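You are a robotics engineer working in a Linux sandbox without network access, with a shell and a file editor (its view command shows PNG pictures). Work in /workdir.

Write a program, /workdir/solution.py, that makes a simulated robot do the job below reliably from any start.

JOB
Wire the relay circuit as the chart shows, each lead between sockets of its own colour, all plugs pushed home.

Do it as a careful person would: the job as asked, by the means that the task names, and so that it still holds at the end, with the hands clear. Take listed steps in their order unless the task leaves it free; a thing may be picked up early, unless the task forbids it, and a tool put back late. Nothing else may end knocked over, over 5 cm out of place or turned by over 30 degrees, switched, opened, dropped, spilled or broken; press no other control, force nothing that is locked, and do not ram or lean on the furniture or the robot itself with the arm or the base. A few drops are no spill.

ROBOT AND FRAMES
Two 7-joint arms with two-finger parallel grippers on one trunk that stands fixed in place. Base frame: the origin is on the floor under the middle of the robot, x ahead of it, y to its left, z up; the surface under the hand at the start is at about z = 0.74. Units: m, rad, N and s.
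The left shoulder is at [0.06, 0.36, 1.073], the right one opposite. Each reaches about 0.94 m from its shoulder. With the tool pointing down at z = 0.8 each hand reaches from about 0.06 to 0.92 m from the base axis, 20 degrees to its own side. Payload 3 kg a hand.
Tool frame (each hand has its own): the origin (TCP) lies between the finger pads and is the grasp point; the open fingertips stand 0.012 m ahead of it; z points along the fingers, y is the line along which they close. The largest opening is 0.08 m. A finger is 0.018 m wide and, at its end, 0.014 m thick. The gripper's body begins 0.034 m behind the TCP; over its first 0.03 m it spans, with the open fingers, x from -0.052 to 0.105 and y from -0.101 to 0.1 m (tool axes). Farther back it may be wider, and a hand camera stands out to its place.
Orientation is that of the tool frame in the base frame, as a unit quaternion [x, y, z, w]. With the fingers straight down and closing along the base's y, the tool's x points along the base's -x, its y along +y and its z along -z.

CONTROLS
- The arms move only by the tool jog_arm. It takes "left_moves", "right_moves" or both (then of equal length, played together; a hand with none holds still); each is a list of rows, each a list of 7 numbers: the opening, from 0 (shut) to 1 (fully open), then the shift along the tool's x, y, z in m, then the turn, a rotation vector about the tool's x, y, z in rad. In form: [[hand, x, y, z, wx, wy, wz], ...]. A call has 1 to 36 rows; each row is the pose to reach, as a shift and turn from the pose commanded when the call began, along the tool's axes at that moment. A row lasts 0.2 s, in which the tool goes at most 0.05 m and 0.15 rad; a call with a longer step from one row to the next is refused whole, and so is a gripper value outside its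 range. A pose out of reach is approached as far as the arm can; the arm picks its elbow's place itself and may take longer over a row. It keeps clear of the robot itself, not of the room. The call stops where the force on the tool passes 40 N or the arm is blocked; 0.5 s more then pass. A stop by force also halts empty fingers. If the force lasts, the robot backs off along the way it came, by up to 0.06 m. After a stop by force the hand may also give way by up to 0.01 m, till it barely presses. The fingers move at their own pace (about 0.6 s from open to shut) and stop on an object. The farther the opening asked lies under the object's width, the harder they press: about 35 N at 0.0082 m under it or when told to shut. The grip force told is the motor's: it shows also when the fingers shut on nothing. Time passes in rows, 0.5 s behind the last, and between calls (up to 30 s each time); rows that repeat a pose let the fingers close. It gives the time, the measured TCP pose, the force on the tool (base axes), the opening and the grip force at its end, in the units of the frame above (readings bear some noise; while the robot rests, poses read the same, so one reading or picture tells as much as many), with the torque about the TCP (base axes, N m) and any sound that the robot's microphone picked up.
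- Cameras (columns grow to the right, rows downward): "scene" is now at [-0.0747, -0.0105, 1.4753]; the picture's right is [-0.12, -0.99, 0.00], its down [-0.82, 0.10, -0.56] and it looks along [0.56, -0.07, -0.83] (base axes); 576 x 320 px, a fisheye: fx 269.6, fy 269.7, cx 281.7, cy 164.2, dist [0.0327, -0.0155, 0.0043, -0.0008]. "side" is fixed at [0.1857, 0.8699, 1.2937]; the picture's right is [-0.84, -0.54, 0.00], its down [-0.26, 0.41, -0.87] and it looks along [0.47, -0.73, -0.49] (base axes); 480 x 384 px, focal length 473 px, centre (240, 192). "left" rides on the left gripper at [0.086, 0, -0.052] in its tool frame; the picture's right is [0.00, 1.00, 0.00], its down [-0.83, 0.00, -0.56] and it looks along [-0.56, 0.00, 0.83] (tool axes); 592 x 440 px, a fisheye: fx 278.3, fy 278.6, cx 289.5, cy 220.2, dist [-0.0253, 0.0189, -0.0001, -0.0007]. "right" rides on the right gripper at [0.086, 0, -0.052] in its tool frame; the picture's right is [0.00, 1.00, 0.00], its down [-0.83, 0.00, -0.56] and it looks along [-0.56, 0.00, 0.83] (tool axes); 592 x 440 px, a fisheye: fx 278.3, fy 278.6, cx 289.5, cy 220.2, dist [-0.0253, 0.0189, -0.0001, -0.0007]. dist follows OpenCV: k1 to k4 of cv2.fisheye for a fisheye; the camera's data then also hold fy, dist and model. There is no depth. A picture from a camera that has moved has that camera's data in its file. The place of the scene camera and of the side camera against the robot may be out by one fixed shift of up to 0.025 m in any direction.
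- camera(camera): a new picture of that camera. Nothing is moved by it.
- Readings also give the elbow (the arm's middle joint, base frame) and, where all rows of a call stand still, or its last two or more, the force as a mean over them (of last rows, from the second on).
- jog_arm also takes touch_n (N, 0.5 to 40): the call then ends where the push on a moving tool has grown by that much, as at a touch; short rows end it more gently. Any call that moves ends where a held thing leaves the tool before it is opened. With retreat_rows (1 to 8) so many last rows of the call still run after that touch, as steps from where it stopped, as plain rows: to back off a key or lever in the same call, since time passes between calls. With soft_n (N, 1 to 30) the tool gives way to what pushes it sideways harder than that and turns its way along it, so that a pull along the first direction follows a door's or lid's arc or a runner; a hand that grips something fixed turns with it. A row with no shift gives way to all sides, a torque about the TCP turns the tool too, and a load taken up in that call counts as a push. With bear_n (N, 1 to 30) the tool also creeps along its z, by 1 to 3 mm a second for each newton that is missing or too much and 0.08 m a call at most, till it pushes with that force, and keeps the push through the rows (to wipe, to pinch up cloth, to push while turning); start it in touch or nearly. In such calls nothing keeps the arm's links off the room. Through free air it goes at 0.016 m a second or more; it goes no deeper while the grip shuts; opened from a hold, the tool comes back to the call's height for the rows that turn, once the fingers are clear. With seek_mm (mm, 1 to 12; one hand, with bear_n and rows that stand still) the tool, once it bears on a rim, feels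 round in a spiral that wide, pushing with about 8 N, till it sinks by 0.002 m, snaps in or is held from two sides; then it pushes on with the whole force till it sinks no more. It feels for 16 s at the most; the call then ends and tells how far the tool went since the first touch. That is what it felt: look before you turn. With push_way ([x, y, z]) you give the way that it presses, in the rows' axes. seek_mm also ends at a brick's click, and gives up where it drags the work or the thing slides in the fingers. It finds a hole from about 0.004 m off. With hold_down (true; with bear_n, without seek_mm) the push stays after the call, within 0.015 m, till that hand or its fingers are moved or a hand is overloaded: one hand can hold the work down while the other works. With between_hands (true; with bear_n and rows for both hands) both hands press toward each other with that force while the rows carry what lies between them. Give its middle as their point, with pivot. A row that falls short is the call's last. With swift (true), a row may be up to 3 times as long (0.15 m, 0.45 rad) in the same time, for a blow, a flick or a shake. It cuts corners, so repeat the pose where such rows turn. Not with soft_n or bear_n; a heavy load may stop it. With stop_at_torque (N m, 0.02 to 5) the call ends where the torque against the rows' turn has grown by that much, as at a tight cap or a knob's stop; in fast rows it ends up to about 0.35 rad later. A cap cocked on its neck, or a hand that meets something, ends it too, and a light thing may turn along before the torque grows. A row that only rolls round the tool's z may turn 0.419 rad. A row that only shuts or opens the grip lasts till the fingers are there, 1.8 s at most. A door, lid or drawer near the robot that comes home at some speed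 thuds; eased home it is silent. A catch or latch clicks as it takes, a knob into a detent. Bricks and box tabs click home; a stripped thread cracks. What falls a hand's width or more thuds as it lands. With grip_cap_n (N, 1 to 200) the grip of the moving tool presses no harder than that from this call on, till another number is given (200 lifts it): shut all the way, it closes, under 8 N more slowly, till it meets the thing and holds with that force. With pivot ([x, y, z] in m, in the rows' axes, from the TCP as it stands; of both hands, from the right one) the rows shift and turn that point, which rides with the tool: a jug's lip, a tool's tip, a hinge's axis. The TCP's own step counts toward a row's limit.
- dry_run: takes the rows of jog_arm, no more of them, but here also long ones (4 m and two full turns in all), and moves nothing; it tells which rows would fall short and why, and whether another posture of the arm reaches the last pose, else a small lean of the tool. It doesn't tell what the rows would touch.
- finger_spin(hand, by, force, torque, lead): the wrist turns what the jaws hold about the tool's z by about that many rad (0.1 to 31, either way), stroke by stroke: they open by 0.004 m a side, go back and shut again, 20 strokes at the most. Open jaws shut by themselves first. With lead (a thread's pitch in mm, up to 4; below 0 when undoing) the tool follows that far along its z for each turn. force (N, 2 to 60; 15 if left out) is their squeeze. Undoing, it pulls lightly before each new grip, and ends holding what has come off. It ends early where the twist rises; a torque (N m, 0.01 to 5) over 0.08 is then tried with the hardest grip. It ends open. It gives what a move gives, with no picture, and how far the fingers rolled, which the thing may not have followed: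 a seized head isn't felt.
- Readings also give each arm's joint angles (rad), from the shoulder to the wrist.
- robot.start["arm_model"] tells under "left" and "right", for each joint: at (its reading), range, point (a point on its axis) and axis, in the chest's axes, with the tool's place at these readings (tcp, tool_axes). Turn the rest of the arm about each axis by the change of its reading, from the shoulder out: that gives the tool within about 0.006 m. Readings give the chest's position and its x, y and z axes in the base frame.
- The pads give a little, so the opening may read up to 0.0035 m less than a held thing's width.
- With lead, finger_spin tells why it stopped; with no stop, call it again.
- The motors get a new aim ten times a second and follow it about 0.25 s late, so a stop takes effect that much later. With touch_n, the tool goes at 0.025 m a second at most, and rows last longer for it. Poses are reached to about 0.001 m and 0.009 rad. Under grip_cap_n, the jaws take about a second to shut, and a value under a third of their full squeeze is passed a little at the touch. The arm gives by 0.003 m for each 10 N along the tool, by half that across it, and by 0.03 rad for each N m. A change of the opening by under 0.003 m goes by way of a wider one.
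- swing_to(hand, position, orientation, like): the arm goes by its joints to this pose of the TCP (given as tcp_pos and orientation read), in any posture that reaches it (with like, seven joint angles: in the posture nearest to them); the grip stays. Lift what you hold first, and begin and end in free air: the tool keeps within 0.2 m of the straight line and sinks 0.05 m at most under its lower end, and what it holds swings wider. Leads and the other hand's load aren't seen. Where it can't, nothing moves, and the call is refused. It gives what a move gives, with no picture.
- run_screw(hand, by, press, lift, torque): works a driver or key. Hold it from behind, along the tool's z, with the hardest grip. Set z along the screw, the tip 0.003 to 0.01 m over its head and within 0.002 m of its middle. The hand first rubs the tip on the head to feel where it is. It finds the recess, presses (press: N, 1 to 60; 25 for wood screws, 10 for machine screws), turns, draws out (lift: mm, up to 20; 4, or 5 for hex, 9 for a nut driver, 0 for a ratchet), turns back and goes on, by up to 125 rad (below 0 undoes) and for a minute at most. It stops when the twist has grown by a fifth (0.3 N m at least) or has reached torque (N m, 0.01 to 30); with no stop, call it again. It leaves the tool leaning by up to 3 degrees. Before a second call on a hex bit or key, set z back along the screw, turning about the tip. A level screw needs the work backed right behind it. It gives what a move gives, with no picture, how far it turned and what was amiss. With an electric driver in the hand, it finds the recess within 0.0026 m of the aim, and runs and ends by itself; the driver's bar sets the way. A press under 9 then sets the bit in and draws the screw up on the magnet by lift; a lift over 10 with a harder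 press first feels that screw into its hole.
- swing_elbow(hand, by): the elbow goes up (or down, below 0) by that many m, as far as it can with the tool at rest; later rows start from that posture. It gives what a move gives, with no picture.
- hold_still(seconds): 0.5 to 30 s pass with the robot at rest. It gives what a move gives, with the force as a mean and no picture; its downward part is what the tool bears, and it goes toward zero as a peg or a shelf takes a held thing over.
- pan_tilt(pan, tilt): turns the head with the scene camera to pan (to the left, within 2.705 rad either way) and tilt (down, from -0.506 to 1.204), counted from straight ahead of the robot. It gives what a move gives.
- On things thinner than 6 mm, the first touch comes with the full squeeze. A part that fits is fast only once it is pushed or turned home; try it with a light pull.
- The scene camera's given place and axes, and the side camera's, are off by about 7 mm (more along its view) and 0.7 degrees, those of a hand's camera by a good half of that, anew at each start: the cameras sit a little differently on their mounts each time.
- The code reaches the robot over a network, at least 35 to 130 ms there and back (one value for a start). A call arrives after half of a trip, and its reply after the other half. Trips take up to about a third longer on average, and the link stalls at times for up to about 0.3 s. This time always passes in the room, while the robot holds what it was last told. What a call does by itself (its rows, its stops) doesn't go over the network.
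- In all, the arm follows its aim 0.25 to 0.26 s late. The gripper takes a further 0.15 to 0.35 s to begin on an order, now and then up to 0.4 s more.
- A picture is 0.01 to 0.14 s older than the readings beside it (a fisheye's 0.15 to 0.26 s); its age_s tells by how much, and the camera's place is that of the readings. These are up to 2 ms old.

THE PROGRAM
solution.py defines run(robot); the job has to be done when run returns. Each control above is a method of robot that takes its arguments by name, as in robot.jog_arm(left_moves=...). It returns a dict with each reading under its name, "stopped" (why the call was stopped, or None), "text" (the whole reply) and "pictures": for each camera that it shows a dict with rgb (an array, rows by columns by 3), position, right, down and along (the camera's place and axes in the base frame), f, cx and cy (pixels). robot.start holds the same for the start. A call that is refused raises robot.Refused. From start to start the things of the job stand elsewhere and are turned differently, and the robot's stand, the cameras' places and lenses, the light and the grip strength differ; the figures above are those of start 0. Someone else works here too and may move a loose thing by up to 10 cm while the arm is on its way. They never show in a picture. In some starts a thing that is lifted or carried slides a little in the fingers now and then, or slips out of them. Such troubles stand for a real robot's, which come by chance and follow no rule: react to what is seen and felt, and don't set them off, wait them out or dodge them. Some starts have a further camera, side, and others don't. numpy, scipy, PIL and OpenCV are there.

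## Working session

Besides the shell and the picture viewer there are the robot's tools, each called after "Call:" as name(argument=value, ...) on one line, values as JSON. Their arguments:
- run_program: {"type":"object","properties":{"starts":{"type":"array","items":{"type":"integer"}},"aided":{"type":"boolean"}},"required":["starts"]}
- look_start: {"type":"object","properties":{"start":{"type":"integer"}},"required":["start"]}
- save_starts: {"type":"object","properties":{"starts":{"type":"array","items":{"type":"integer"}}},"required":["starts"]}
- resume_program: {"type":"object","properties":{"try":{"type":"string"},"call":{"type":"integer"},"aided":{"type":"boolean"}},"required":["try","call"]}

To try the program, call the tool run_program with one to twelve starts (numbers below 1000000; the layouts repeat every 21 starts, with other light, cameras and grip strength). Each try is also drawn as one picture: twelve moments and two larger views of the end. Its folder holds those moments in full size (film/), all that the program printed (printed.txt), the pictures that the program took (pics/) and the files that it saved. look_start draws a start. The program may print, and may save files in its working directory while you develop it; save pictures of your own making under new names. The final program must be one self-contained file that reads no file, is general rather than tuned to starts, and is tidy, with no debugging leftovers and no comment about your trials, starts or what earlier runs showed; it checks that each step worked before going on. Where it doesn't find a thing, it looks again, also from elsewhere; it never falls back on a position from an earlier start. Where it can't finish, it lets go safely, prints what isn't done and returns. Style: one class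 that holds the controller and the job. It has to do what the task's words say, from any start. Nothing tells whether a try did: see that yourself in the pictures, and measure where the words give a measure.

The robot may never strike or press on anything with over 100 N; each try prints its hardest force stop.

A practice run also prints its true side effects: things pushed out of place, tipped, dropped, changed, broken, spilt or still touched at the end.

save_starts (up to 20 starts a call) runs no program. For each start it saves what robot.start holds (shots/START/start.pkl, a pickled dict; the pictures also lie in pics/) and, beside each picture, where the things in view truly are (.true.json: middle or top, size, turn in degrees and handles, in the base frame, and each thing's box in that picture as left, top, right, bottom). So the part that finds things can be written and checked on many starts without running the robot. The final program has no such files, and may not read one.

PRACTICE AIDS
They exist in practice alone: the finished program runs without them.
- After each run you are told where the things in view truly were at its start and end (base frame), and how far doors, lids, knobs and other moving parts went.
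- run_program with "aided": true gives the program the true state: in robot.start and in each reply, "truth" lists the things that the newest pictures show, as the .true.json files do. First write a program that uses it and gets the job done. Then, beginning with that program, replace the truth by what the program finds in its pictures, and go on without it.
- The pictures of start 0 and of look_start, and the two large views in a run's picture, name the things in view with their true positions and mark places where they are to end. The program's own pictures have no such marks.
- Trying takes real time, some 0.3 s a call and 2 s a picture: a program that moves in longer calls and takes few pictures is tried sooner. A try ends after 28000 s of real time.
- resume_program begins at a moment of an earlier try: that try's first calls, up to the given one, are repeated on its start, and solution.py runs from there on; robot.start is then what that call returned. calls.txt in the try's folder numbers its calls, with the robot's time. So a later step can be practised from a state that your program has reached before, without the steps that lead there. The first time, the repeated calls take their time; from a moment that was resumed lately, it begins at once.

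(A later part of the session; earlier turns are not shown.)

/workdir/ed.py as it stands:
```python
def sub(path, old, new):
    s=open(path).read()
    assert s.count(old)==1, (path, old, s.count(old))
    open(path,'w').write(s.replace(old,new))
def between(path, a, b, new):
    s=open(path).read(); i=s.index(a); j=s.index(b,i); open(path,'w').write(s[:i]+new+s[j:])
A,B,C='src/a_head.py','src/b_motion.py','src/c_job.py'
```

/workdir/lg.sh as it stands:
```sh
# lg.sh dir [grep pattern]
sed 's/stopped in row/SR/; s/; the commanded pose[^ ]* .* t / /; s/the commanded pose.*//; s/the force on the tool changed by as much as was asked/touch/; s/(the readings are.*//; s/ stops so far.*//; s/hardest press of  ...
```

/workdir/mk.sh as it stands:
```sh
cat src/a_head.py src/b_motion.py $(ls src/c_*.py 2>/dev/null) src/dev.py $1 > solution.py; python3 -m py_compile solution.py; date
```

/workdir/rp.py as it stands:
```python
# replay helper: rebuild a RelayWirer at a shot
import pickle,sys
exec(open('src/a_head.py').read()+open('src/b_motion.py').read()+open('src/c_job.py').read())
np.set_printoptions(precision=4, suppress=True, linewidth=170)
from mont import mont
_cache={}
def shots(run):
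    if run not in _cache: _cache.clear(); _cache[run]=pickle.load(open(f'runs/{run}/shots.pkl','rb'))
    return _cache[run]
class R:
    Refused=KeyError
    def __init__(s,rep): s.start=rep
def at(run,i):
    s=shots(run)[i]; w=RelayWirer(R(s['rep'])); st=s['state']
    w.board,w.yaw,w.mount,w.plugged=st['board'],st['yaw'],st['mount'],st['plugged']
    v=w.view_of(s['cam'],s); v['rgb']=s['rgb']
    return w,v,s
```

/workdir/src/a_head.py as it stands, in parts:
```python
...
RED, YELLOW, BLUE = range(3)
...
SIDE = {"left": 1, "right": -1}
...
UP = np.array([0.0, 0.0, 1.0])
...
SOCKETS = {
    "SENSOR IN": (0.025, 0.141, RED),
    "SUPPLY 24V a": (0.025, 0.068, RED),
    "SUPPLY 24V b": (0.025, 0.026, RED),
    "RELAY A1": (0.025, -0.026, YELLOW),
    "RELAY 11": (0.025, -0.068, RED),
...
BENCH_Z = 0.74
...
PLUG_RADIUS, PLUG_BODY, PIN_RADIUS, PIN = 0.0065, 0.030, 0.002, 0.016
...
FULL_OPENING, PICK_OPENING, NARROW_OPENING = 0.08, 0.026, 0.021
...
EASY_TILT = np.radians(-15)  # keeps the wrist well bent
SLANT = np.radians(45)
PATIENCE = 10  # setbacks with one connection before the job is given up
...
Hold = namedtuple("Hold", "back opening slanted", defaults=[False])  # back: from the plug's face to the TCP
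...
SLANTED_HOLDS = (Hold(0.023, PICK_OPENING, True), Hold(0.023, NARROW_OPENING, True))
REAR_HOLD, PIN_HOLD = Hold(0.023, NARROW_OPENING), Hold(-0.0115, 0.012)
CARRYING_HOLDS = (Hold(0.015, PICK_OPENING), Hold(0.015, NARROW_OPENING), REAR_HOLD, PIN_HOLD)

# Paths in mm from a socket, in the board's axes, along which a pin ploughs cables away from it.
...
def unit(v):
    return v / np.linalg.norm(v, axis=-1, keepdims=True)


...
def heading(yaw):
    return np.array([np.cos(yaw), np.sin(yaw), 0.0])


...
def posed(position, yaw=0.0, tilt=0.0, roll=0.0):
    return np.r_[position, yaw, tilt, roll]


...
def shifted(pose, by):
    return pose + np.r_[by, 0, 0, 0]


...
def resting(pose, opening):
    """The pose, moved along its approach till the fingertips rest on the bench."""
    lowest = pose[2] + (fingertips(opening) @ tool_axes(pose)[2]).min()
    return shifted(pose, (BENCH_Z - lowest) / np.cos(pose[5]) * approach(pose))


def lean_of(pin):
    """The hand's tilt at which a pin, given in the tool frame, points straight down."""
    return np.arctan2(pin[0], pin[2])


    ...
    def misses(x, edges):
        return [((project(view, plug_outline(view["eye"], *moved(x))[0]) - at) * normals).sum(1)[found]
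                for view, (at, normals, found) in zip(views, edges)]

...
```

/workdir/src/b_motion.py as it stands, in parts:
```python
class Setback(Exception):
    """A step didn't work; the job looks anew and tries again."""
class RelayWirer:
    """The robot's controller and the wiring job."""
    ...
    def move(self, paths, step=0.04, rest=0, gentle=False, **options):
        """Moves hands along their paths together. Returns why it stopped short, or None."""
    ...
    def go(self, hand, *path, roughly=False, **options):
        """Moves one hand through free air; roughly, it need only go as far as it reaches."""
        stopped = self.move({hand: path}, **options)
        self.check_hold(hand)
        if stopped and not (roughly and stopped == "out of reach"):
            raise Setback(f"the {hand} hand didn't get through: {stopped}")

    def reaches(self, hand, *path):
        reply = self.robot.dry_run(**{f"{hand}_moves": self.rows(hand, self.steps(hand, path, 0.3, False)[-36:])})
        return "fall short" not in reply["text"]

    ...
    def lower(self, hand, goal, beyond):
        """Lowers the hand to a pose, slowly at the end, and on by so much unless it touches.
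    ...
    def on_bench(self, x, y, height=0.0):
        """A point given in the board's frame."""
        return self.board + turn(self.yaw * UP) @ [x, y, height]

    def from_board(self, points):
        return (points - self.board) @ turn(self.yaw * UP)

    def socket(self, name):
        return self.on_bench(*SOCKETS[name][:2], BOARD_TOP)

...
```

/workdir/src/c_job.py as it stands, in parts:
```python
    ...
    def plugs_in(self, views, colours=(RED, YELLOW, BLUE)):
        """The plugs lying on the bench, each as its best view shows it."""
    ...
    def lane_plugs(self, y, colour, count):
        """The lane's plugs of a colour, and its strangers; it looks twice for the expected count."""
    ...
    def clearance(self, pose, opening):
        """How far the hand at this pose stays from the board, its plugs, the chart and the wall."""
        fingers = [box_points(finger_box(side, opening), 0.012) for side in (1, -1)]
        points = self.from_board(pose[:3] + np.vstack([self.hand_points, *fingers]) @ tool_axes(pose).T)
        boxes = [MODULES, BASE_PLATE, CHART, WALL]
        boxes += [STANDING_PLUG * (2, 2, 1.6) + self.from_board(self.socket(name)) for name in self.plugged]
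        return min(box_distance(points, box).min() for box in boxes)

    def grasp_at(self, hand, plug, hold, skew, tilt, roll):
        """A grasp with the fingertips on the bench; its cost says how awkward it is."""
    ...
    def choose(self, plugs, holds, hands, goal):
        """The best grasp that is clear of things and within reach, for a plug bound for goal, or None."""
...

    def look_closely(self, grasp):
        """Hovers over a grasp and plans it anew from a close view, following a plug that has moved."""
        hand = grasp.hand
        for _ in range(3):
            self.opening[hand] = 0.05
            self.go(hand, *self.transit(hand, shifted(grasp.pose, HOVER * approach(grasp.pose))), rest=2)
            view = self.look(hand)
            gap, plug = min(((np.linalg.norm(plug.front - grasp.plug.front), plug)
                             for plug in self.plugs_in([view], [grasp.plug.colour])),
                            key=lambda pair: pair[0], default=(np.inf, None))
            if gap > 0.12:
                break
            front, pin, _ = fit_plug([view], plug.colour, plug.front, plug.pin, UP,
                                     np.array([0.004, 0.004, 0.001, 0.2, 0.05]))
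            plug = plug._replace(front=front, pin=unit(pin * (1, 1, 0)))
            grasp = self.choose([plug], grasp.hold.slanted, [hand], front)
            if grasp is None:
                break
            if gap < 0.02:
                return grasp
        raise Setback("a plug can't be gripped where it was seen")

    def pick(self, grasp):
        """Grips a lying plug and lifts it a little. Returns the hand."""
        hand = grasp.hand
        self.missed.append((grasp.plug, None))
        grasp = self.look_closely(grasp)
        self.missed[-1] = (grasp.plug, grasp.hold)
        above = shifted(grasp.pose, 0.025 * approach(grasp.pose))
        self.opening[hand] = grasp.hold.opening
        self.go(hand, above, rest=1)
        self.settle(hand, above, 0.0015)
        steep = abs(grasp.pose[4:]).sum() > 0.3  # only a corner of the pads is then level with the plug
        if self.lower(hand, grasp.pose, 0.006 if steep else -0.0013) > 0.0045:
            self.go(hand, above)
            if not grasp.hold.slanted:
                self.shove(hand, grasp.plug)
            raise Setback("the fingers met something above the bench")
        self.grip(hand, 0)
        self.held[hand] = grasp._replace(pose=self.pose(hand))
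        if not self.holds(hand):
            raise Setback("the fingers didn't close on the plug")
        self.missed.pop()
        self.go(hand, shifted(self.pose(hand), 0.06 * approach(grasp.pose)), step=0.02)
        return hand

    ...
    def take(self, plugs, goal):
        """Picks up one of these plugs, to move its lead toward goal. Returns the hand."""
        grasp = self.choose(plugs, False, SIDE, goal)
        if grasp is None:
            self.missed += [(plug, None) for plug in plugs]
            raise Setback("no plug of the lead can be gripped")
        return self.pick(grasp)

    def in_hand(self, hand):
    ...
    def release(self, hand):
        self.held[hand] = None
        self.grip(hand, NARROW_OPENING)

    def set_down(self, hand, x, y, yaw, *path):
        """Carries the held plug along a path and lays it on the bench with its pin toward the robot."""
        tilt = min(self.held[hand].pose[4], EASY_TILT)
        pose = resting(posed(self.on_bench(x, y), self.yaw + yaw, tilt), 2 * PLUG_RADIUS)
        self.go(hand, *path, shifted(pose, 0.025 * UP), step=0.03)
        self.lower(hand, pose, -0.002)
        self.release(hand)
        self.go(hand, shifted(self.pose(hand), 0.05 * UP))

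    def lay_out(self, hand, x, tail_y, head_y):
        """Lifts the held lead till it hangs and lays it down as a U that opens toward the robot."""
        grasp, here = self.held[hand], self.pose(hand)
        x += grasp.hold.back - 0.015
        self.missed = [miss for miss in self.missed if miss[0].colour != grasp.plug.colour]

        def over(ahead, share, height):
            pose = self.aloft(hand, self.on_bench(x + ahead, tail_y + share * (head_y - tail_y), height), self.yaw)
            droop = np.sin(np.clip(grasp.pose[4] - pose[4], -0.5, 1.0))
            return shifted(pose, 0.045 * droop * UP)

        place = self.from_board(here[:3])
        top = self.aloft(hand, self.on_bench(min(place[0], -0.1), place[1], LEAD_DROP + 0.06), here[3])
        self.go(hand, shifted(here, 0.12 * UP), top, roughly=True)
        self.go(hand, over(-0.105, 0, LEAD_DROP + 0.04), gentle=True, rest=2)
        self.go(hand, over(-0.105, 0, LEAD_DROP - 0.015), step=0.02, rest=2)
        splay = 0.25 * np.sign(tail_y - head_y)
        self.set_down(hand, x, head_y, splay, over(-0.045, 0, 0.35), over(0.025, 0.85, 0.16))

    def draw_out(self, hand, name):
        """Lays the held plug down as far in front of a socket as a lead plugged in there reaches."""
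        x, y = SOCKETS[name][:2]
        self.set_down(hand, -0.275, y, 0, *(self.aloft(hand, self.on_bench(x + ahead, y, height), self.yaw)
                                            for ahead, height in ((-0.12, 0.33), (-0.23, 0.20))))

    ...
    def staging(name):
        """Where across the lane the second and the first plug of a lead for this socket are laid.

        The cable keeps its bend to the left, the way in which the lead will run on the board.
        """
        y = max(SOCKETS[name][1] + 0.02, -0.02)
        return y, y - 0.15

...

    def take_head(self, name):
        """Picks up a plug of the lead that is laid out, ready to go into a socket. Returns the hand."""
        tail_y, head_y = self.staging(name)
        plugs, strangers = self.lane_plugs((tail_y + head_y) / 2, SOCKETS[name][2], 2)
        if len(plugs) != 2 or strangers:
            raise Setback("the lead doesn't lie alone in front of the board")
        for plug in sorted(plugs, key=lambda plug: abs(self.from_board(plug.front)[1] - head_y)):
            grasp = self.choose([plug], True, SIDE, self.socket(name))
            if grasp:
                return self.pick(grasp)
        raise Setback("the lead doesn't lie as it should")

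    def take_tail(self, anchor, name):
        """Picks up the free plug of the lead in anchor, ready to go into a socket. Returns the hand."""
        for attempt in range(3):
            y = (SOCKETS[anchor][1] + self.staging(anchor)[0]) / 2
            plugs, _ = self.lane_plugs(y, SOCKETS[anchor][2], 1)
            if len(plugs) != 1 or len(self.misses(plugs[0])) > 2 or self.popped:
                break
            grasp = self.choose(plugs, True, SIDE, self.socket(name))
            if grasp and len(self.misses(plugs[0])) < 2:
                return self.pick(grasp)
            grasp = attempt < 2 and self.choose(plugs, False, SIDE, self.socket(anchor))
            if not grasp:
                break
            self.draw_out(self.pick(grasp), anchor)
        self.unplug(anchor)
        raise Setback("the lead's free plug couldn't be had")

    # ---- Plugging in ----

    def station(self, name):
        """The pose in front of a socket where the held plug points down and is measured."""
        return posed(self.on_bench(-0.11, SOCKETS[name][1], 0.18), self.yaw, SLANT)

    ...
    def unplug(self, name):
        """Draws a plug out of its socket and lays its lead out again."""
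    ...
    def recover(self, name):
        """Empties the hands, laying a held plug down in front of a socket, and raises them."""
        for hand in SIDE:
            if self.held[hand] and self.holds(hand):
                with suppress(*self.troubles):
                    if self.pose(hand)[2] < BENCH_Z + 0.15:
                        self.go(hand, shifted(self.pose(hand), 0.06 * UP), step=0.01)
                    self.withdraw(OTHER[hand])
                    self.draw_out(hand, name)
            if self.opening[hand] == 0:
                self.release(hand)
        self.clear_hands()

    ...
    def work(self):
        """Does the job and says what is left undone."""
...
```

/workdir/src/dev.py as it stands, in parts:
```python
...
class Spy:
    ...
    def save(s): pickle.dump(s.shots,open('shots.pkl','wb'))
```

```bash
cd /workdir && cat > x.py <<'EOF'
from ed import *
sub(C,'def look_closely(self, grasp):','def look_closely(self, grasp, holds):')
sub(C,'''            plug = plug._replace(front=front, pin=unit(pin * (1, 1, 0)))
            grasp = self.choose([plug], grasp.hold.slanted, [hand], front)''','''            plug = plug._replace(front=front, pin=unit(pin * (1, 1, 0)), bend=grasp.plug.bend)
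            grasp = self.choose([plug], holds, [hand], front)''')
sub(C,'''    def pick(self, grasp):
        """Grips a lying plug and lifts it a little. Returns the hand."""
        hand = grasp.hand
        self.missed.append((grasp.plug, None))
        grasp = self.look_closely(grasp)''','''    def pick(self, plugs, holds, goal):
        """Grips one of these lying plugs and lifts it a little. Returns the hand, or None if no hold suits."""
        grasp = self.choose(plugs, holds, SIDE, goal)
        if grasp is None:
            return None
        hand = grasp.hand
        self.missed.append((grasp.plug, None))
        grasp = self.look_closely(grasp, holds)''')
sub(C,'''        grasp = self.choose(plugs, False, SIDE, goal)
        if grasp is None:
            self.missed += [(plug, None) for plug in plugs]
            raise Setback("no plug of the lead can be gripped")
        return self.pick(grasp)
''','''        hand = self.pick(plugs, CARRYING_HOLDS, goal)
        if hand is None:
            self.missed += [(plug, None) for plug in plugs]
            raise Setback("no plug of the lead can be gripped")
        return hand
''')
between(C,'    def set_down(self','        x += grasp.hold.back','''    def set_down(self, hand, x, y, yaw, *path):
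        """Carries the held plug along a path and lowers it onto the bench with its pin toward the robot."""
        tilt = min(self.held[hand].pose[4], EASY_TILT)
        pose = resting(posed(self.on_bench(x, y), self.yaw + yaw, tilt), 2 * PLUG_RADIUS)
        self.go(hand, *path, shifted(pose, 0.025 * UP), step=0.03)
        self.lower(hand, pose, -0.002)

    def let_go(self, hand):
        self.release(hand)
        self.go(hand, shifted(self.pose(hand), 0.05 * UP))

    def swivel(self, hand):
        """Leans the hand back while the bench keeps its lightly held plug level, and lifts the plug."""
        here, grasp = self.pose(hand), self.held[hand]
        path = [resting(posed(here[:3], here[3], tilt), 2 * PLUG_RADIUS) for tilt in np.linspace(here[4], -SLANT, 10)]
        self.move({hand: [here]}, rest=2, grip_cap_n=4)
        self.move({hand: path}, step=0.002, rest=1)
        self.move({hand: [self.pose(hand)]}, rest=3, grip_cap_n=200)
        pin = -heading(here[3])
        front = np.r_[here[:2], BENCH_Z + PLUG_RADIUS] + grasp.hold.back * pin
        self.held[hand] = grasp._replace(pose=self.pose(hand), plug=grasp.plug._replace(front=front, pin=pin))
        self.go(hand, shifted(self.pose(hand), 0.06 * UP), step=0.02)

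    def lay_out(self, hand, x, left_y, right_y):
        """Lifts the held lead till it hangs and lays it down untwisted, as a U that opens toward the robot."""
        grasp, here = self.held[hand], self.pose(hand)
        tail_y, head_y = (left_y, right_y)[::grasp.plug.bend]
''')
sub(C,'''over(-0.045, 0, 0.35), over(0.025, 0.85, 0.16))
''','''over(-0.045, 0, 0.35), over(0.025, 0.85, 0.16))
        self.let_go(hand)
''')
sub(C,'''"""Lays the held plug down as far in front of a socket as a lead plugged in there reaches."""''','''"""Sets the held plug down as far in front of a socket as a lead plugged in there reaches."""''')
sub(C,'''        """Where across the lane the second and the first plug of a lead for this socket are laid.

        The cable keeps its bend to the left, the way in which the lead will run on the board.
        """''','''        """Where across the lane the left and the right plug of a lead for this socket are laid.

        The right one goes in first, so that the cable bends the way it will run on the board.
        """''')
between(C,'    def take_head(self','    # ---- Plugging in','''    def take_head(self, name):
        """Picks up a plug of the lead that is laid out, ready to go into a socket. Returns the hand."""
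        plugs, strangers = self.lane_plugs(np.mean(self.staging(name)), SOCKETS[name][2], 2)
        if len(plugs) != 2 or strangers:
            raise Setback("the lead doesn't lie alone in front of the board")
        for plug in sorted(plugs, key=lambda plug: self.from_board(plug.front)[1]):
            if hand := self.pick([plug], SLANTED_HOLDS, self.socket(name)):
                return hand
        raise Setback("the lead doesn't lie as it should")

    def take_tail(self, anchor, name):
        """Picks up the free plug of the lead in anchor, ready to go into a socket. Returns the hand.

        A plug that leaves no room for the slanted hand is first drawn away from the board.
        """
        for _ in range(3):
            y = (SOCKETS[anchor][1] + self.staging(anchor)[0]) / 2
            plugs, _ = self.lane_plugs(y, SOCKETS[anchor][2], 1)
            if len(plugs) != 1 or len(self.misses(plugs[0])) > 2 or self.popped:
                break
            if len(self.misses(plugs[0])) < 2 and (hand := self.pick(plugs, SLANTED_HOLDS, self.socket(name))):
                return hand
            if hand := self.pick(plugs, [REAR_HOLD], self.socket(name)):
                self.draw_out(hand, anchor)
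                self.swivel(hand)
                return hand
            if not (hand := self.pick(plugs, CARRYING_HOLDS, self.socket(anchor))):
                break
            self.draw_out(hand, anchor)
            self.let_go(hand)
        self.unplug(anchor)
        raise Setback("the lead's free plug couldn't be had")

''')
sub(C,'''                    self.draw_out(hand, name)
''','''                    self.draw_out(hand, name)
                    self.let_go(hand)
''')
EOF
python3 x.py; python3 -V; cat > e10.py <<'EOF'
def run(robot):
    import builtins
    log=open('log.txt','w'); real=builtins.print
    def both(*a,**k):
        real(*a,**k,file=log); log.flush()
        if a and not str(a[0]).startswith(('   ','FIT','DEPTH','CONN','DRAPE','BEND')): real(*[str(x)[:700] for x in a])
    globals()['print']=both
    globals().update(PATIENCE=5)
    class W(RelayWirer):
        def fit_held(s,*a):
            r=RelayWirer.fit_held(s,*a); print('FIT',r[0],np.degrees(lean_of(r[1])),r[2]); return r
        def push_home(s,hand,seated):
            r=RelayWirer.push_home(s,hand,seated); print('DEPTH',(s.pose(hand)-seated)[:3],s.readings.get('heard')); return r
        def inspect(s):
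            RelayWirer.inspect(s); print('CONNECTED',len(s.plugged))
        def lay_out(s,hand,*a):
            print('BEND',s.held[hand].plug.bend); return RelayWirer.lay_out(s,hand,*a)
        def pick(s,plugs,holds,goal):
            if FORCE and holds is SLANTED_HOLDS and len(s.plugged)%2 and s.readings['time']<FORCE: return None
            return RelayWirer.pick(s,plugs,holds,goal)
    robot=Spy(robot); w=W(robot); robot.w=w
    try:
        w.work()
    except Exception:
        print(traceback.format_exc()[-600:])
    print('plugged',len(w.plugged),'real %.0f'%(time.time()-robot.t0))
    robot.save()
FORCE=700
EOF
sh mk.sh e10.py
```

```text
Python 3.13.15
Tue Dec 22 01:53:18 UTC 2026
```

Call:
run_program(starts=[53,32,48,45])

```text
start 53: the program ran to its end; ended at 473 s after 277 calls; force stops 0; side effects: none; picture: runs/018_start53/film.png
truly, at the start (base frame, m): red lead middle [0.619, 0.292, 0.743]; red plug middle [0.502, 0.33, 0.746], turned 77.0 degrees; red plug middle [0.494, 0.293, 0.746], turned 77.0 degrees; yellow lead middle [0.738, 0.232, 0.743]; yellow plug middle [0.619, 0.264, 0.746], turned 84.0 degrees; yellow plug middle [0.614, 0.226, 0.746], turned 84.0 degrees; blue lead middle [0.605, 0.137, 0.743]; blue plug middle [0.486, 0.121, 0.746], turned 96.0 degrees; blue plug middle [0.49, 0.084, 0.746], turned 96.0 degrees; red lead middle [0.592, -0.299, 0.743]; red plug middle [0.509, -0.209, 0.746], turned 51.0 degrees; red plug middle [0.485, -0.239, 0.746], turned 51.0 degrees; yellow lead middle [0.783, -0.385, 0.747]; yellow plug middle [0.715, -0.368, 0.747], turned 107.0 degrees; yellow plug middle [0.725, -0.405, 0.746], turned 105.0 degrees; blue lead middle [0.672, -0.379, 0.744]
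truly, at the end (base frame, m): red lead middle [0.621, 0.298, 0.743]; red plug middle [0.503, 0.332, 0.746], turned 75.0 degrees; red plug middle [0.5, 0.319, 0.746], turned 74.0 degrees; yellow lead middle [0.738, 0.232, 0.743]; yellow plug middle [0.618, 0.264, 0.747], turned 84.0 degrees; yellow plug middle [0.614, 0.226, 0.746], turned 84.0 degrees; blue lead middle [0.466, 0.27, 0.743]; blue plug middle [0.337, 0.336, 0.747], turned 63.0 degrees; blue plug middle [0.365, 0.195, 0.746], turned 87.0 degrees; red lead middle [0.56, -0.116, 0.79]; red plug middle [0.387, -0.149, 0.747], turned 75.0 degrees; red plug middle [0.671, -0.148, 0.812], turned 97.0 degrees; yellow lead middle [0.783, -0.385, 0.747]; yellow plug middle [0.715, -0.368, 0.747], turned 107.0 degrees; yellow plug middle [0.725, -0.405, 0.746], turned 105.0 degrees; blue lead middle [0.672, -0.378, 0.744]
RELAY 11 to SUPPLY 24V b: the plug sits badly in the fingers
RELAY 11 to SUPPLY 24V b: the plug sits badly in the fingers
RELAY 11 to SUPPLY 24V b: the plug sits badly in the fingers
RELAY 11 to SUPPLY 24V b: the plug sits badly in the fingers
RELAY 11 to SUPPLY 24V b: the plug sits badly in the fingers
Not done: RELAY 11 to SUPPLY 24V b
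Not done: SUPPLY 24V a to SENSOR IN
Not done: RELAY A1 to SENSOR OUT
Not done: VALVE Y+ to RELAY 14
Not done: VALVE Y- to SUPPLY 0V b
Not done: RELAY A2 to SUPPLY 0V a
plugged 1 real 1037

start 32: the program ran to its end; ended at 464 s after 284 calls; force stops 0; side effects: none; picture: runs/018_start32/film.png
truly, at the start (base frame, m): red lead middle [0.619, 0.292, 0.743]; red plug middle [0.502, 0.33, 0.746], turned 77.0 degrees; red plug middle [0.494, 0.293, 0.746], turned 77.0 degrees; yellow lead middle [0.738, 0.232, 0.743]; yellow plug middle [0.618, 0.264, 0.746], turned 84.0 degrees; yellow plug middle [0.614, 0.226, 0.746], turned 84.0 degrees; blue lead middle [0.605, 0.137, 0.743]; blue plug middle [0.486, 0.122, 0.746], turned 96.0 degrees; blue plug middle [0.49, 0.084, 0.746], turned 96.0 degrees; red lead middle [0.593, -0.299, 0.743]; red plug middle [0.509, -0.209, 0.746], turned 51.0 degrees; red plug middle [0.485, -0.238, 0.746], turned 51.0 degrees; yellow lead middle [0.783, -0.385, 0.747]; yellow plug middle [0.715, -0.368, 0.747], turned 107.0 degrees; yellow plug middle [0.725, -0.405, 0.746], turned 105.0 degrees; blue lead middle [0.672, -0.378, 0.744]
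truly, at the end (base frame, m): red lead middle [0.622, 0.298, 0.743]; red plug middle [0.502, 0.33, 0.746], turned 77.0 degrees; red plug middle [0.501, 0.309, 0.747], turned 76.0 degrees; yellow lead middle [0.738, 0.232, 0.743]; yellow plug middle [0.618, 0.264, 0.746], turned 84.0 degrees; yellow plug middle [0.614, 0.226, 0.746], turned 84.0 degrees; blue lead middle [0.47, 0.263, 0.743]; blue plug middle [0.344, 0.32, 0.747], turned 67.0 degrees; blue plug middle [0.361, 0.197, 0.746], turned 87.0 degrees; red lead middle [0.56, -0.116, 0.791]; red plug middle [0.389, -0.147, 0.746], turned 72.0 degrees; red plug middle [0.671, -0.148, 0.812], turned 96.0 degrees; yellow lead middle [0.783, -0.385, 0.747]; yellow plug middle [0.715, -0.368, 0.747], turned 107.0 degrees; yellow plug middle [0.725, -0.405, 0.746], turned 105.0 degrees; blue lead middle [0.672, -0.378, 0.744]
RELAY 11 to SUPPLY 24V b: the plug sits badly in the fingers
RELAY 11 to SUPPLY 24V b: the plug sits badly in the fingers
RELAY 11 to SUPPLY 24V b: the plug sits badly in the fingers
RELAY 11 to SUPPLY 24V b: the plug sits badly in the fingers
RELAY 11 to SUPPLY 24V b: the plug sits badly in the fingers
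Not done: RELAY 11 to SUPPLY 24V b
Not done: SUPPLY 24V a to SENSOR IN
Not done: RELAY A1 to SENSOR OUT
Not done: VALVE Y+ to RELAY 14
Not done: VALVE Y- to SUPPLY 0V b
Not done: RELAY A2 to SUPPLY 0V a
plugged 1 real 1017

start 48: the program ran to its end; ended at 652 s after 386 calls; force stops 0; side effects: none; picture: runs/018_start48/film.png
truly, at the start (base frame, m): red lead middle [0.812, 0.314, 0.743]; red plug middle [0.701, 0.369, 0.746], turned 72.0 degrees; red plug middle [0.69, 0.333, 0.746], turned 72.0 degrees; yellow lead middle [0.619, 0.284, 0.743]; yellow plug middle [0.497, 0.259, 0.746], turned 112.0 degrees; yellow plug middle [0.511, 0.223, 0.746], turned 112.0 degrees; blue lead middle [0.584, 0.153, 0.743]; blue plug middle [0.526, 0.114, 0.746], turned 59.0 degrees; blue plug middle [0.507, 0.081, 0.746], turned 59.0 degrees; red lead middle [0.783, -0.332, 0.743]; red plug middle [0.68, -0.309, 0.746], turned 80.0 degrees; red plug middle [0.674, -0.346, 0.746], turned 80.0 degrees; yellow lead middle [0.664, -0.388, 0.743]; yellow plug middle [0.548, -0.346, 0.746], turned 79.0 degrees; yellow plug middle [0.54, -0.383, 0.746], turned 79.0 degrees; blue lead middle [0.791, -0.488, 0.743]
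truly, at the end (base frame, m): red lead middle [0.732, -0.075, 0.83]; red plug middle [0.671, -0.054, 0.812], turned 35.0 degrees; red plug middle [0.671, -0.148, 0.812], turned 94.0 degrees; yellow lead middle [0.619, 0.284, 0.743]; yellow plug middle [0.497, 0.259, 0.747], turned 112.0 degrees; yellow plug middle [0.511, 0.223, 0.747], turned 112.0 degrees; blue lead middle [0.404, 0.41, 0.743]; blue plug middle [0.299, 0.447, 0.747], turned 16.0 degrees; blue plug middle [0.374, 0.281, 0.746], turned 94.0 degrees; red lead middle [0.567, 0.019, 0.796]; red plug middle [0.388, -0.013, 0.747], turned 67.0 degrees; red plug middle [0.671, -0.012, 0.812], turned 77.0 degrees; yellow lead middle [0.664, -0.388, 0.743]; yellow plug middle [0.548, -0.346, 0.747], turned 79.0 degrees; yellow plug middle [0.54, -0.383, 0.746], turned 79.0 degrees; blue lead middle [0.791, -0.488, 0.743]
RELAY 11 to SUPPLY 24V b: the plug sits badly in the fingers
SUPPLY 24V a to SENSOR IN: a plug slipped out of the right hand
SUPPLY 24V a to SENSOR IN: the plug sits badly in the fingers
SUPPLY 24V a to SENSOR IN: the plug sits badly in the fingers
SUPPLY 24V a to SENSOR IN: the plug sits badly in the fingers
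SUPPLY 24V a to SENSOR IN: the plug sits badly in the fingers
Not done: SUPPLY 24V a to SENSOR IN
Not done: RELAY A1 to SENSOR OUT
Not done: VALVE Y+ to RELAY 14
Not done: VALVE Y- to SUPPLY 0V b
Not done: RELAY A2 to SUPPLY 0V a
plugged 3 real 1351

start 45: the program ran to its end; ended at 453 s after 279 calls; force stops 0; side effects: none; picture: runs/018_start45/film.png
truly, at the start (base frame, m): red lead middle [0.688, 0.408, 0.743]; red plug middle [0.575, 0.458, 0.746], turned 75.0 degrees; red plug middle [0.565, 0.421, 0.746], turned 75.0 degrees; yellow lead middle [0.641, 0.26, 0.743]; yellow plug middle [0.532, 0.311, 0.746], turned 73.0 degrees; yellow plug middle [0.516, 0.277, 0.746], turned 74.0 degrees; blue lead middle [0.607, 0.203, 0.746]; blue plug middle [0.547, 0.181, 0.746], turned 55.0 degrees; blue plug middle [0.525, 0.15, 0.746], turned 55.0 degrees; red lead middle [0.607, -0.159, 0.743]; red plug middle [0.541, -0.09, 0.746], turned 117.0 degrees; red plug middle [0.558, -0.124, 0.746], turned 117.0 degrees; yellow lead middle [0.752, -0.244, 0.743]; yellow plug middle [0.628, -0.249, 0.746], turned 101.0 degrees; yellow plug middle [0.636, -0.286, 0.746], turned 101.0 degrees; blue lead middle [0.795, -0.427, 0.743]
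truly, at the end (base frame, m): red lead middle [0.688, 0.408, 0.743]; red plug middle [0.575, 0.458, 0.746], turned 75.0 degrees; red plug middle [0.565, 0.421, 0.746], turned 75.0 degrees; yellow lead middle [0.641, 0.26, 0.743]; yellow plug middle [0.532, 0.311, 0.747], turned 73.0 degrees; yellow plug middle [0.516, 0.277, 0.747], turned 74.0 degrees; blue lead middle [0.458, 0.483, 0.744]; blue plug middle [0.401, 0.599, 0.747], turned -40.0 degrees; blue plug middle [0.422, 0.345, 0.747], turned 94.0 degrees; red lead middle [0.591, -0.072, 0.793]; red plug middle [0.413, -0.058, 0.746], turned 153.0 degrees; red plug middle [0.721, -0.048, 0.812], turned 72.0 degrees; yellow lead middle [0.752, -0.244, 0.743]; yellow plug middle [0.628, -0.249, 0.746], turned 101.0 degrees; yellow plug middle [0.636, -0.286, 0.746], turned 101.0 degrees; blue lead middle [0.795, -0.427, 0.743]
RELAY 11 to SUPPLY 24V b: the plug sits badly in the fingers
RELAY 11 to SUPPLY 24V b: the plug sits badly in the fingers
RELAY 11 to SUPPLY 24V b: the plug sits badly in the fingers
RELAY 11 to SUPPLY 24V b: the plug sits badly in the fingers
RELAY 11 to SUPPLY 24V b: the plug sits badly in the fingers
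Not done: RELAY 11 to SUPPLY 24V b
Not done: SUPPLY 24V a to SENSOR IN
Not done: RELAY A1 to SENSOR OUT
Not done: VALVE Y+ to RELAY 14
Not done: VALVE Y- to SUPPLY 0V b
Not done: RELAY A2 to SUPPLY 0V a
plugged 1 real 1059
```

```bash
cd /workdir && for s in 53 48 45; do sh lg.sh runs/018_start$s "swivel|FIT|lower|set_down|BEND" 130 | sed 's/^   //' | grep -B2 -A7 swivel | head -26; echo; done; grep -h FIT runs/018_start*/log.txt | awk '{print $(NF-1)}' | cut -c1-4 | tr '\n' ' '
```

```text
[91] set_down t=174.4 R22 [0.371, -0.1474, 0.7797] F[-0.2, -0.4, 0.4] op12.0 elb-0.3 q[0.2, 0.3, 0.3, 0.1, 0.5]  
[92] lower t=176.4 R7 [0.3706, -0.1464, 0.7555] F[0.0, -0.2, 0.6] op12.0 elb-0.29 q[0.2, 0.4, 0.3, 0.1, 0.4]  
[93] swivel t=177.6 R3 [0.3706, -0.1465, 0.7555] F[0.26, 0.01, -0.12] op12.5 elb-0.29 q[0.2, 0.4, 0.3, 0.1, 0.4]  
[94] swivel t=180.4 R11 [0.3709, -0.1469, 0.7552] F[0.5, 0.0, 0.7] op12.6 elb-0.31 q[0.1, 0.6, 0.3, 0.2, 1.0]  
[95] swivel t=181.9 R4 [0.3711, -0.1468, 0.7554] F[0.32, -0.18, 0.68] op11.7 elb-0.31 q[0.1, 0.6, 0.3, 0.2, 1.0]  
[96] swivel t=183.1 R3 [0.3704, -0.1478, 0.8151] F[0.2, -0.1, -0.3] op11.7 elb-0.31 q[0.1, 0.4, 0.4, 0.2, 1.2]  
FIT [0.0201 0.     0.0168] 66.38723196592338 25
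FIT [0.0202 0.     0.0166] 66.12528779684801 21
FIT [0.0197 0.     0.0171] 66.25356304094143 26
[109] set_down t=209.8 R20 [0.3703, -0.1477, 0.7792] F[0.1, -0.5, -0.6] op11.7 elb-0.16 q[1.2, 0.7, -0.7, 0.7, 1.3]  
[110] lower t=211.6 R6 [0.3713, -0.1476, 0.7581] F[-0.7, 0.6, 0.4] op11.7 elb-0.15 q[1.2, 0.7, -0.7, 0.8, 1.3]  
[121] lower t=229.7 R7 [0.391, -0.145, 0.7566] F[0.1, -0.5, 0.0] op21.0 elb-0.29 q[0.3, 0.4, 0.3, 0.0, 0.4]  
[124] set_down t=237.4 R23 [0.3702, -0.148, 0.779] F[0.0, 0.8, 0.8] op11.8 elb-0.3 q[0.2, 0.3, 0.3, 0.1, 0.5]  
[125] lower t=239.4 R7 [0.371, -0.1477, 0.7565] F[1.4, -0.2, 1.5] op11.8 elb-0.29 q[0.2, 0.4, 0.3, 0.1, 0.4]  
[126] swivel t=240.6 R3 [0.371, -0.1477, 0.7565] F[0.0, -0.35, 0.16] op12.2 elb-0.29 q[0.2, 0.4, 0.3, 0.1, 0.4]  
[127] swivel t=243.8 R12 [0.3706, -0.1482, 0.7552] F[1.4, -0.1, 4.2] op12.6 elb-0.31 q[0.1, 0.6, 0.3, 0.2, 1.0]  
[128] swivel t=245.2 R4 [0.3707, -0.1483, 0.7552] F[-0.11, 0.32, 4.2] op11.8 elb-0.31 q[0.1, 0.6, 0.3, 0.2, 1.0]  
[129] swivel t=246.4 R3 [0.3707, -0.1482, 0.814] F[0.4, -0.6, -1.0] op11.8 elb-0.32 q[0.1, 0.4, 0.4, 0.2, 1.2]  
FIT [0.019  0.     0.0179] 65.50753443227859 25
FIT [0.0192 0.     0.018 ] 64.86541802287518 23
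FIT [0.0185 0.     0.0185] 65.06235613086106 25
[142] set_down t=273.2 R20 [0.3703, -0.1485, 0.7803] F[0.7, -1.5, 0.7] op11.8 elb-0.16 q[1.2, 0.7, -0.7, 0.7, 1.3]  
[143] lower t=275.2 R7 [0.371, -0.1474, 0.7567] F[-0.7, 0.5, 0.2] op11.8 elb-0.14 q[1.2, 0.7, -0.7, 0.8, 1.3]  
[154] lower t=293.2 R8 [0.3877, -0.1484, 0.7547] F[-0.5, 0.9, 0.2] op20.7 elb-0.29 q[0.3, 0.4, 0.3, 0.1, 0.4]  
[157] set_down t=300.6 R23 [0.3719, -0.1469, 0.7792] F[0.1, 0.8, 0.0] op12.1 elb-0.3 q[0.2, 0.3, 0.3, 0.1, 0.5]  
[158] lower t=302.6 R7 [0.3709, -0.1474, 0.7557] F[-0.6, 0.3, 0.2] op12.1 elb-0.29 q[0.2, 0.4, 0.3, 0.1, 0.4]  

[92] set_down t=175.4 R22 [0.3711, -0.147, 0.7782] F[0.0, -0.1, -0.5] op11.5 elb-0.3 q[0.2, 0.3, 0.3, 0.1, 0.5]  
[93] lower t=177.2 R6 [0.3719, -0.1486, 0.7564] F[0.2, 0.4, -0.6] op11.5 elb-0.29 q[0.2, 0.4, 0.3, 0.1, 0.4]  
[94] swivel t=178.3 R3 [0.371, -0.1489, 0.7563] F[0.0, 0.12, 0.14] op12.2 elb-0.29 q[0.2, 0.4, 0.3, 0.1, 0.4]  
[95] swivel t=181.8 R12 [0.3728, -0.1475, 0.7554] F[-0.5, 0.1, 1.1] op12.9 elb-0.31 q[0.1, 0.6, 0.3, 0.1, 1.1]  
[96] swivel t=183.1 R4 [0.3728, -0.1475, 0.7555] F[0.17, -0.26, 0.54] op11.7 elb-0.31 q[0.1, 0.6, 0.3, 0.1, 1.1]  
[97] swivel t=184.3 R3 [0.3722, -0.1477, 0.8149] F[-0.3, 0.5, -0.1] op11.7 elb-0.31 q[0.1, 0.4, 0.4, 0.2, 1.2]  
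FIT [0.0181 0.     0.0185] 61.72209356152219 25
FIT [0.0185 0.     0.0183] 61.97279977487108 23
FIT [0.0185 0.     0.0181] 62.654099614321524 26
[110] set_down t=209.8 R20 [0.369, -0.1473, 0.781] F[0.3, 0.1, -0.5] op11.7 elb-0.16 q[1.2, 0.7, -0.7, 0.7, 1.3]  
[111] lower t=212.1 R7 [0.3695, -0.1465, 0.7557] F[-0.5, -0.8, 0.6] op11.7 elb-0.14 q[1.2, 0.7, -0.7, 0.8, 1.3] SR 7: touch; 
[122] lower t=229.4 R7 [0.3859, -0.1475, 0.7574] F[0.8, 0.2, 0.1] op20.8 elb-0.29 q[0.2, 0.4, 0.3, 0.2, 0.4]  
[125] set_down t=236.9 R23 [0.3684, -0.1475, 0.7793] F[0.3, 0.9, -0.3] op11.7 elb-0.3 q[0.2, 0.3, 0.3, 0.1, 0.5]  
[126] lower t=238.8 R7 [0.3708, -0.1478, 0.7575] F[0.5, 0.0, 1.4] op11.7 elb-0.29 q[0.2, 0.4, 0.3, 0.1, 0.4] SR 7: touch; 
[127] swivel t=240.0 R3 [0.3708, -0.1478, 0.7574] F[0.09, 0.07, 0.28] op12.3 elb-0.29 q[0.2, 0.4, 0.3, 0.1, 0.4]  
[128] swivel t=243.0 R12 [0.37, -0.1484, 0.7552] F[-0.4, -0.5, 0.1] op12.3 elb-0.31 q[0.1, 0.6, 0.3, 0.2, 1.0]  
[129] swivel t=244.3 R4 [0.3701, -0.1483, 0.7552] F[0.35, -0.05, -0.04] op11.9 elb-0.31 q[0.1, 0.6, 0.3, 0.2, 1.0]  
[130] swivel t=245.5 R3 [0.3689, -0.1489, 0.8144] F[0.4, 0.2, -0.1] op11.9 elb-0.32 q[0.1, 0.4, 0.4, 0.2, 1.2]  
FIT [0.0153 0.     0.0215] 53.51911192625524 27
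[161] lower t=304.5 R7 [0.6844, -0.3135, 0.7594] F[-0.1, -0.3, 0.2] op26.0 elb-0.34 q[0.1, 0.7, -0.1, 0.6, 0.5]  
BEND -1
[167] set_down t=316.9 R17 [0.3635, -0.1033, 1.0451] F[0.1, 1.1, -1.2] op0.0 elb-0.32 q[0.5, -0.1, 0.2, 0.0, 1.5] SR 8: the hel
[180] lower t=338.9 R8 [0.3557, -0.1483, 0.7549] F[0.1, -0.4, 0.4] op21.0 elb-0.27 q[0.5, 0.4, 0.1, -0.2, 0.4]  
BEND 1
[186] set_down t=353.2 R16 [0.3873, -0.1417, 0.7798] F[0.2, 0.6, 0.5] op12.0 elb-0.3 q[0.2, 0.3, 0.3, -0.0, 0.5]  
--

[92] set_down t=170.7 L24 [0.4214, -0.0468, 0.7796] F[0.6, 0.1, -0.1] op11.7 elb0.24 q[0.4, 0.6, 0.4, -0.1, 0.7]  
[93] lower t=172.6 L7 [0.4202, -0.0481, 0.7552] F[0.1, 0.6, -0.2] op11.7 elb0.23 q[0.4, 0.7, 0.4, -0.1, 0.6]  
[94] swivel t=173.8 L3 [0.4201, -0.0481, 0.7552] F[-0.01, 0.14, 0.02] op12.8 elb0.23 q[0.4, 0.7, 0.4, -0.1, 0.6]  
[95] swivel t=177.0 L11 [0.4206, -0.047, 0.7554] F[-0.2, -0.4, 0.6] op12.9 elb0.24 q[0.3, 0.9, 0.5, 0.1, 1.2]  
[96] swivel t=178.4 L4 [0.4206, -0.047, 0.7555] F[-0.41, -0.24, 0.9] op11.9 elb0.24 q[0.3, 0.9, 0.5, 0.1, 1.2]  
[97] swivel t=179.5 L3 [0.4201, -0.0477, 0.8147] F[-0.2, 0.6, -0.1] op11.9 elb0.25 q[0.3, 0.8, 0.5, 0.1, 1.3]  
FIT [0.0213 0.     0.0164] 69.024546616223 24
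FIT [0.0211 0.     0.0164] 68.72239861311161 19
FIT [0.0212 0.     0.0163] 69.29814748921699 22
[109] set_down t=202.9 L19 [0.4205, -0.0466, 0.7795] F[0.1, -0.4, 0.8] op11.9 elb0.13 q[1.0, 0.8, -0.4, 0.7, 1.4]  
[110] lower t=204.9 L7 [0.4212, -0.0474, 0.757] F[0.7, -1.2, 0.9] op11.9 elb0.13 q[1.0, 0.9, -0.4, 0.7, 1.4]  
[121] lower t=224.2 R8 [0.4373, -0.1198, 0.7549] F[-0.9, -0.8, 0.8] op20.5 elb-0.25 q[0.5, 0.5, 0.0, -0.3, 0.6]  
[124] set_down t=231.4 R22 [0.4233, -0.0458, 0.7798] F[0.1, -0.1, 0.0] op11.5 elb-0.24 q[0.5, 0.5, 0.1, 0.2, 0.6]  
[125] lower t=233.4 R7 [0.4215, -0.047, 0.7549] F[-0.5, 0.7, 0.2] op11.5 elb-0.24 q[0.5, 0.5, 0.1, 0.2, 0.6]  
[126] swivel t=234.6 R3 [0.4215, -0.0471, 0.7549] F[0.0, -0.3, 0.14] op12.1 elb-0.24 q[0.5, 0.5, 0.1, 0.2, 0.6]  
[127] swivel t=237.3 R11 [0.4214, -0.0476, 0.7553] F[-0.2, 1.3, 0.2] op12.6 elb-0.25 q[0.4, 0.7, 0.2, 0.3, 1.2]  
[128] swivel t=238.7 R4 [0.4215, -0.0475, 0.7553] F[-0.07, 0.15, 0.11] op11.8 elb-0.25 q[0.4, 0.7, 0.2, 0.3, 1.2]  
[129] swivel t=239.8 R3 [0.4208, -0.0463, 0.814] F[-0.2, 0.0, -1.2] op11.8 elb-0.26 q[0.4, 0.6, 0.2, 0.3, 1.3]  
FIT [0.02   0.     0.0182] 61.85259909030481 24
FIT [0.0204 0.     0.0171] 62.09390896360555 20
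FIT [0.0195 0.     0.0187] 61.98288689384357 26
[142] set_down t=263.9 R19 [0.4194, -0.0483, 0.7802] F[-0.3, 0.4, -0.2] op11.8 elb-0.22 q[0.6, 0.7, 0.0, 0.4, 1.3]  
[143] lower t=265.9 R7 [0.4207, -0.0493, 0.7567] F[-0.2, 0.4, 0.9] op11.8 elb-0.21 q[0.6, 0.7, 0.0, 0.4, 1.2]  
[154] lower t=283.8 R7 [0.4152, -0.0503, 0.7544] F[-0.3, -0.5, 0.2] op21.0 elb-0.23 q[0.6, 0.5, 0.1, -0.1, 0.6]  
[157] set_down t=291.3 R23 [0.42, -0.0473, 0.7791] F[-0.4, -0.3, -0.5] op11.8 elb-0.24 q[0.5, 0.4, 0.1, 0.2, 0.6]  
[158] lower t=293.2 R7 [0.4204, -0.0463, 0.7564] F[1.1, 0.0, 0.3] op11.8 elb-0.23 q[0.5, 0.5, 0.1, 0.2, 0.6]  

42.0 64.5 64.0 64.8 65.6 65.3 65.6 67.8 68.1 68.3 64.0 64.1 64.8 65.7 64.8 65.4 50.9 69.0 68.7 69.2 61.8 62.0 61.9 65.0 64.9 65.5 63.6 63.6 63.4 63.9 63.4 63.8 43.5 61.7 61.9 62.6 53.5 43.1 58.2 57.9 60.8 58.8 59.3 60.5 61.5 61.8 61.9 64.1 63.9 63.8 42.7 66.3 66.1 66.2 65.5 64.8 65.0 66.8 66.4 66.6 67.4 67.3 68.3 66.2 66.2 66.8 
```

```bash
cd /workdir && cat > x.py <<'EOF'
from rp import *
for run,idx in (('017_start53',[65,67,69,79,81,93,112,126,140]),):
  for i in idx:
    w,v,s=at(run,i)
    for p in w.plugs_in([v],[YELLOW]):
        print(i,w.from_board(p.front),'yaw %.0f'%np.degrees(np.arctan2(-p.pin[1],-p.pin[0])),[ (t,round(1000*w.clearance(w.grasp_at('right',p,Hold(0.023,0.021),0,np.radians(t),0).pose,0.021))) for t in (-45,-40,-35,-30,-25,-15)])
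w,v,s=at('017_start53',65)
for y in (-0.14,0.0):
  for x in np.arange(-0.24,-0.10,0.02):
    q=p._replace(front=w.on_bench(x,y,0.0065),pin=np.array([-1.,0,0]))
    print(y,round(x,2),[ (t,round(1000*w.clearance(w.grasp_at('right',q,Hold(0.023,0.021),0,np.radians(t),0).pose,0.021))) for t in (-45,-40,-35,-30,-25,-15)])
EOF
python3 x.py; python3 - <<'EOF'
import pickle
S=pickle.load(open('/workdir/runs/016_start32/shots.pkl','rb'))
print([(i,s['tag'][-9:]) for i,s in enumerate(S) if 'take_tail' in s['tag'] and len(s['state']['plugged'])>=7])
EOF
```

```text
65 [-0.1261 -0.1826  0.0059] yaw 19 [(-45, -27), (-40, -26), (-35, -26), (-30, -22), (-25, -21), (-15, -14)]
67 [-0.1525 -0.181   0.0059] yaw 15 [(-45, -20), (-40, -18), (-35, -11), (-30, -10), (-25, -5), (-15, 4)]
69 [-0.16   -0.1675  0.0059] yaw 8 [(-45, -19), (-40, -12), (-35, -10), (-30, -3), (-25, 1), (-15, 11)]
79 [-0.1187 -0.2091  0.0059] yaw -4 [(-45, -23), (-40, -18), (-35, -14), (-30, -11), (-25, -9), (-15, -3)]
81 [-0.1318 -0.084   0.0059] yaw -66 [(-45, -29), (-40, -29), (-35, -28), (-30, -28), (-25, -25), (-15, -20)]
93 [-0.0777 -0.1618  0.0059] yaw 106 [(-45, -29), (-40, -29), (-35, -28), (-30, -28), (-25, -25), (-15, -20)]
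112 [-0.0832 -0.1051  0.0059] yaw -92 [(-45, -25), (-40, -25), (-35, -26), (-30, -23), (-25, -23), (-15, -20)]
126 [-0.0825 -0.109   0.0059] yaw -96 [(-45, -23), (-40, -23), (-35, -21), (-30, -23), (-25, -21), (-15, -20)]
140 [-0.0825 -0.1048  0.0059] yaw -101 [(-45, -22), (-40, -23), (-35, -21), (-30, -20), (-25, -21), (-15, -18)]
-0.14 -0.24 [(-45, 33), (-40, 48), (-35, 59), (-30, 66), (-25, 72), (-15, 81)]
-0.14 -0.22 [(-45, 19), (-40, 33), (-35, 42), (-30, 48), (-25, 53), (-15, 62)]
-0.14 -0.2 [(-45, 5), (-40, 18), (-35, 26), (-30, 31), (-25, 35), (-15, 45)]
-0.14 -0.18 [(-45, -5), (-40, 2), (-35, 6), (-30, 12), (-25, 19), (-15, 31)]
-0.14 -0.16 [(-45, -19), (-40, -11), (-35, -8), (-30, -3), (-25, 4), (-15, 14)]
-0.14 -0.14 [(-45, -26), (-40, -24), (-35, -19), (-30, -14), (-25, -12), (-15, -4)]
-0.14 -0.12 [(-45, -27), (-40, -28), (-35, -28), (-30, -29), (-25, -24), (-15, -14)]
0.0 -0.24 [(-45, 33), (-40, 48), (-35, 59), (-30, 66), (-25, 72), (-15, 81)]
0.0 -0.22 [(-45, 19), (-40, 33), (-35, 42), (-30, 48), (-25, 53), (-15, 62)]
0.0 -0.2 [(-45, 5), (-40, 18), (-35, 26), (-30, 31), (-25, 35), (-15, 45)]
0.0 -0.18 [(-45, -5), (-40, 2), (-35, 6), (-30, 12), (-25, 19), (-15, 31)]
0.0 -0.16 [(-45, -19), (-40, -11), (-35, -8), (-30, -3), (-25, 4), (-15, 14)]
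0.0 -0.14 [(-45, -26), (-40, -24), (-35, -19), (-30, -14), (-25, -12), (-15, -4)]
0.0 -0.12 [(-45, -27), (-40, -28), (-35, -28), (-30, -29), (-25, -24), (-15, -14)]
[(84, 'take_tail'), (85, 'take_tail'), (86, 'take_tail'), (87, 'take_tail'), (88, 'take_tail')]
```

```bash
cd /workdir && cat > x.py <<'EOF'
from ed import *
sub(A,'''REAR_HOLD, PIN_HOLD = Hold(0.023, NARROW_OPENING), Hold(-0.0115, 0.012)
CARRYING_HOLDS = (Hold(0.015, PICK_OPENING), Hold(0.015, NARROW_OPENING), REAR_HOLD, PIN_HOLD)
''','''MIDDLE_HOLDS = (Hold(0.016, PICK_OPENING), Hold(0.016, NARROW_OPENING))
PIN_HOLD = Hold(-0.0115, 0.012)
CARRYING_HOLDS = (*MIDDLE_HOLDS, Hold(0.022, NARROW_OPENING), PIN_HOLD)
''')
sub(C,'''        path = [resting(posed(here[:3], here[3], tilt), 2 * PLUG_RADIUS) for tilt in np.linspace(here[4], -SLANT, 10)]
''','''        tilts = np.linspace(here[4], -SLANT - 0.08, 10)
        path = [resting(posed(here[:3], here[3], tilt), 2 * PLUG_RADIUS) for tilt in tilts]
''')
between(C,'        A plug that leaves no room','        self.unplug(anchor)','''        A plug that leaves no room for the slanted hand is drawn away from the board. If it
        springs back, it is drawn away again and kept in the hand.
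        """
        for attempt in range(3):
            y = (SOCKETS[anchor][1] + self.staging(anchor)[0]) / 2
            plugs, _ = self.lane_plugs(y, SOCKETS[anchor][2], 1)
            if len(plugs) != 1 or len(self.misses(plugs[0])) > 2 or self.popped:
                break
            if len(self.misses(plugs[0])) < 2 and (hand := self.pick(plugs, SLANTED_HOLDS, self.socket(name))):
                return hand
            if attempt and (hand := self.pick(plugs, MIDDLE_HOLDS, self.socket(name))):
                self.draw_out(hand, anchor)
                self.swivel(hand)
                return hand
            if not (hand := self.pick(plugs, CARRYING_HOLDS, self.socket(anchor))):
                break
            self.draw_out(hand, anchor)
            self.let_go(hand)
''')
EOF
python3 x.py; sed -i 's/^FORCE=700/FORCE=420/' e10.py; sh mk.sh e10.py
```

```text
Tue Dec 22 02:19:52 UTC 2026
```

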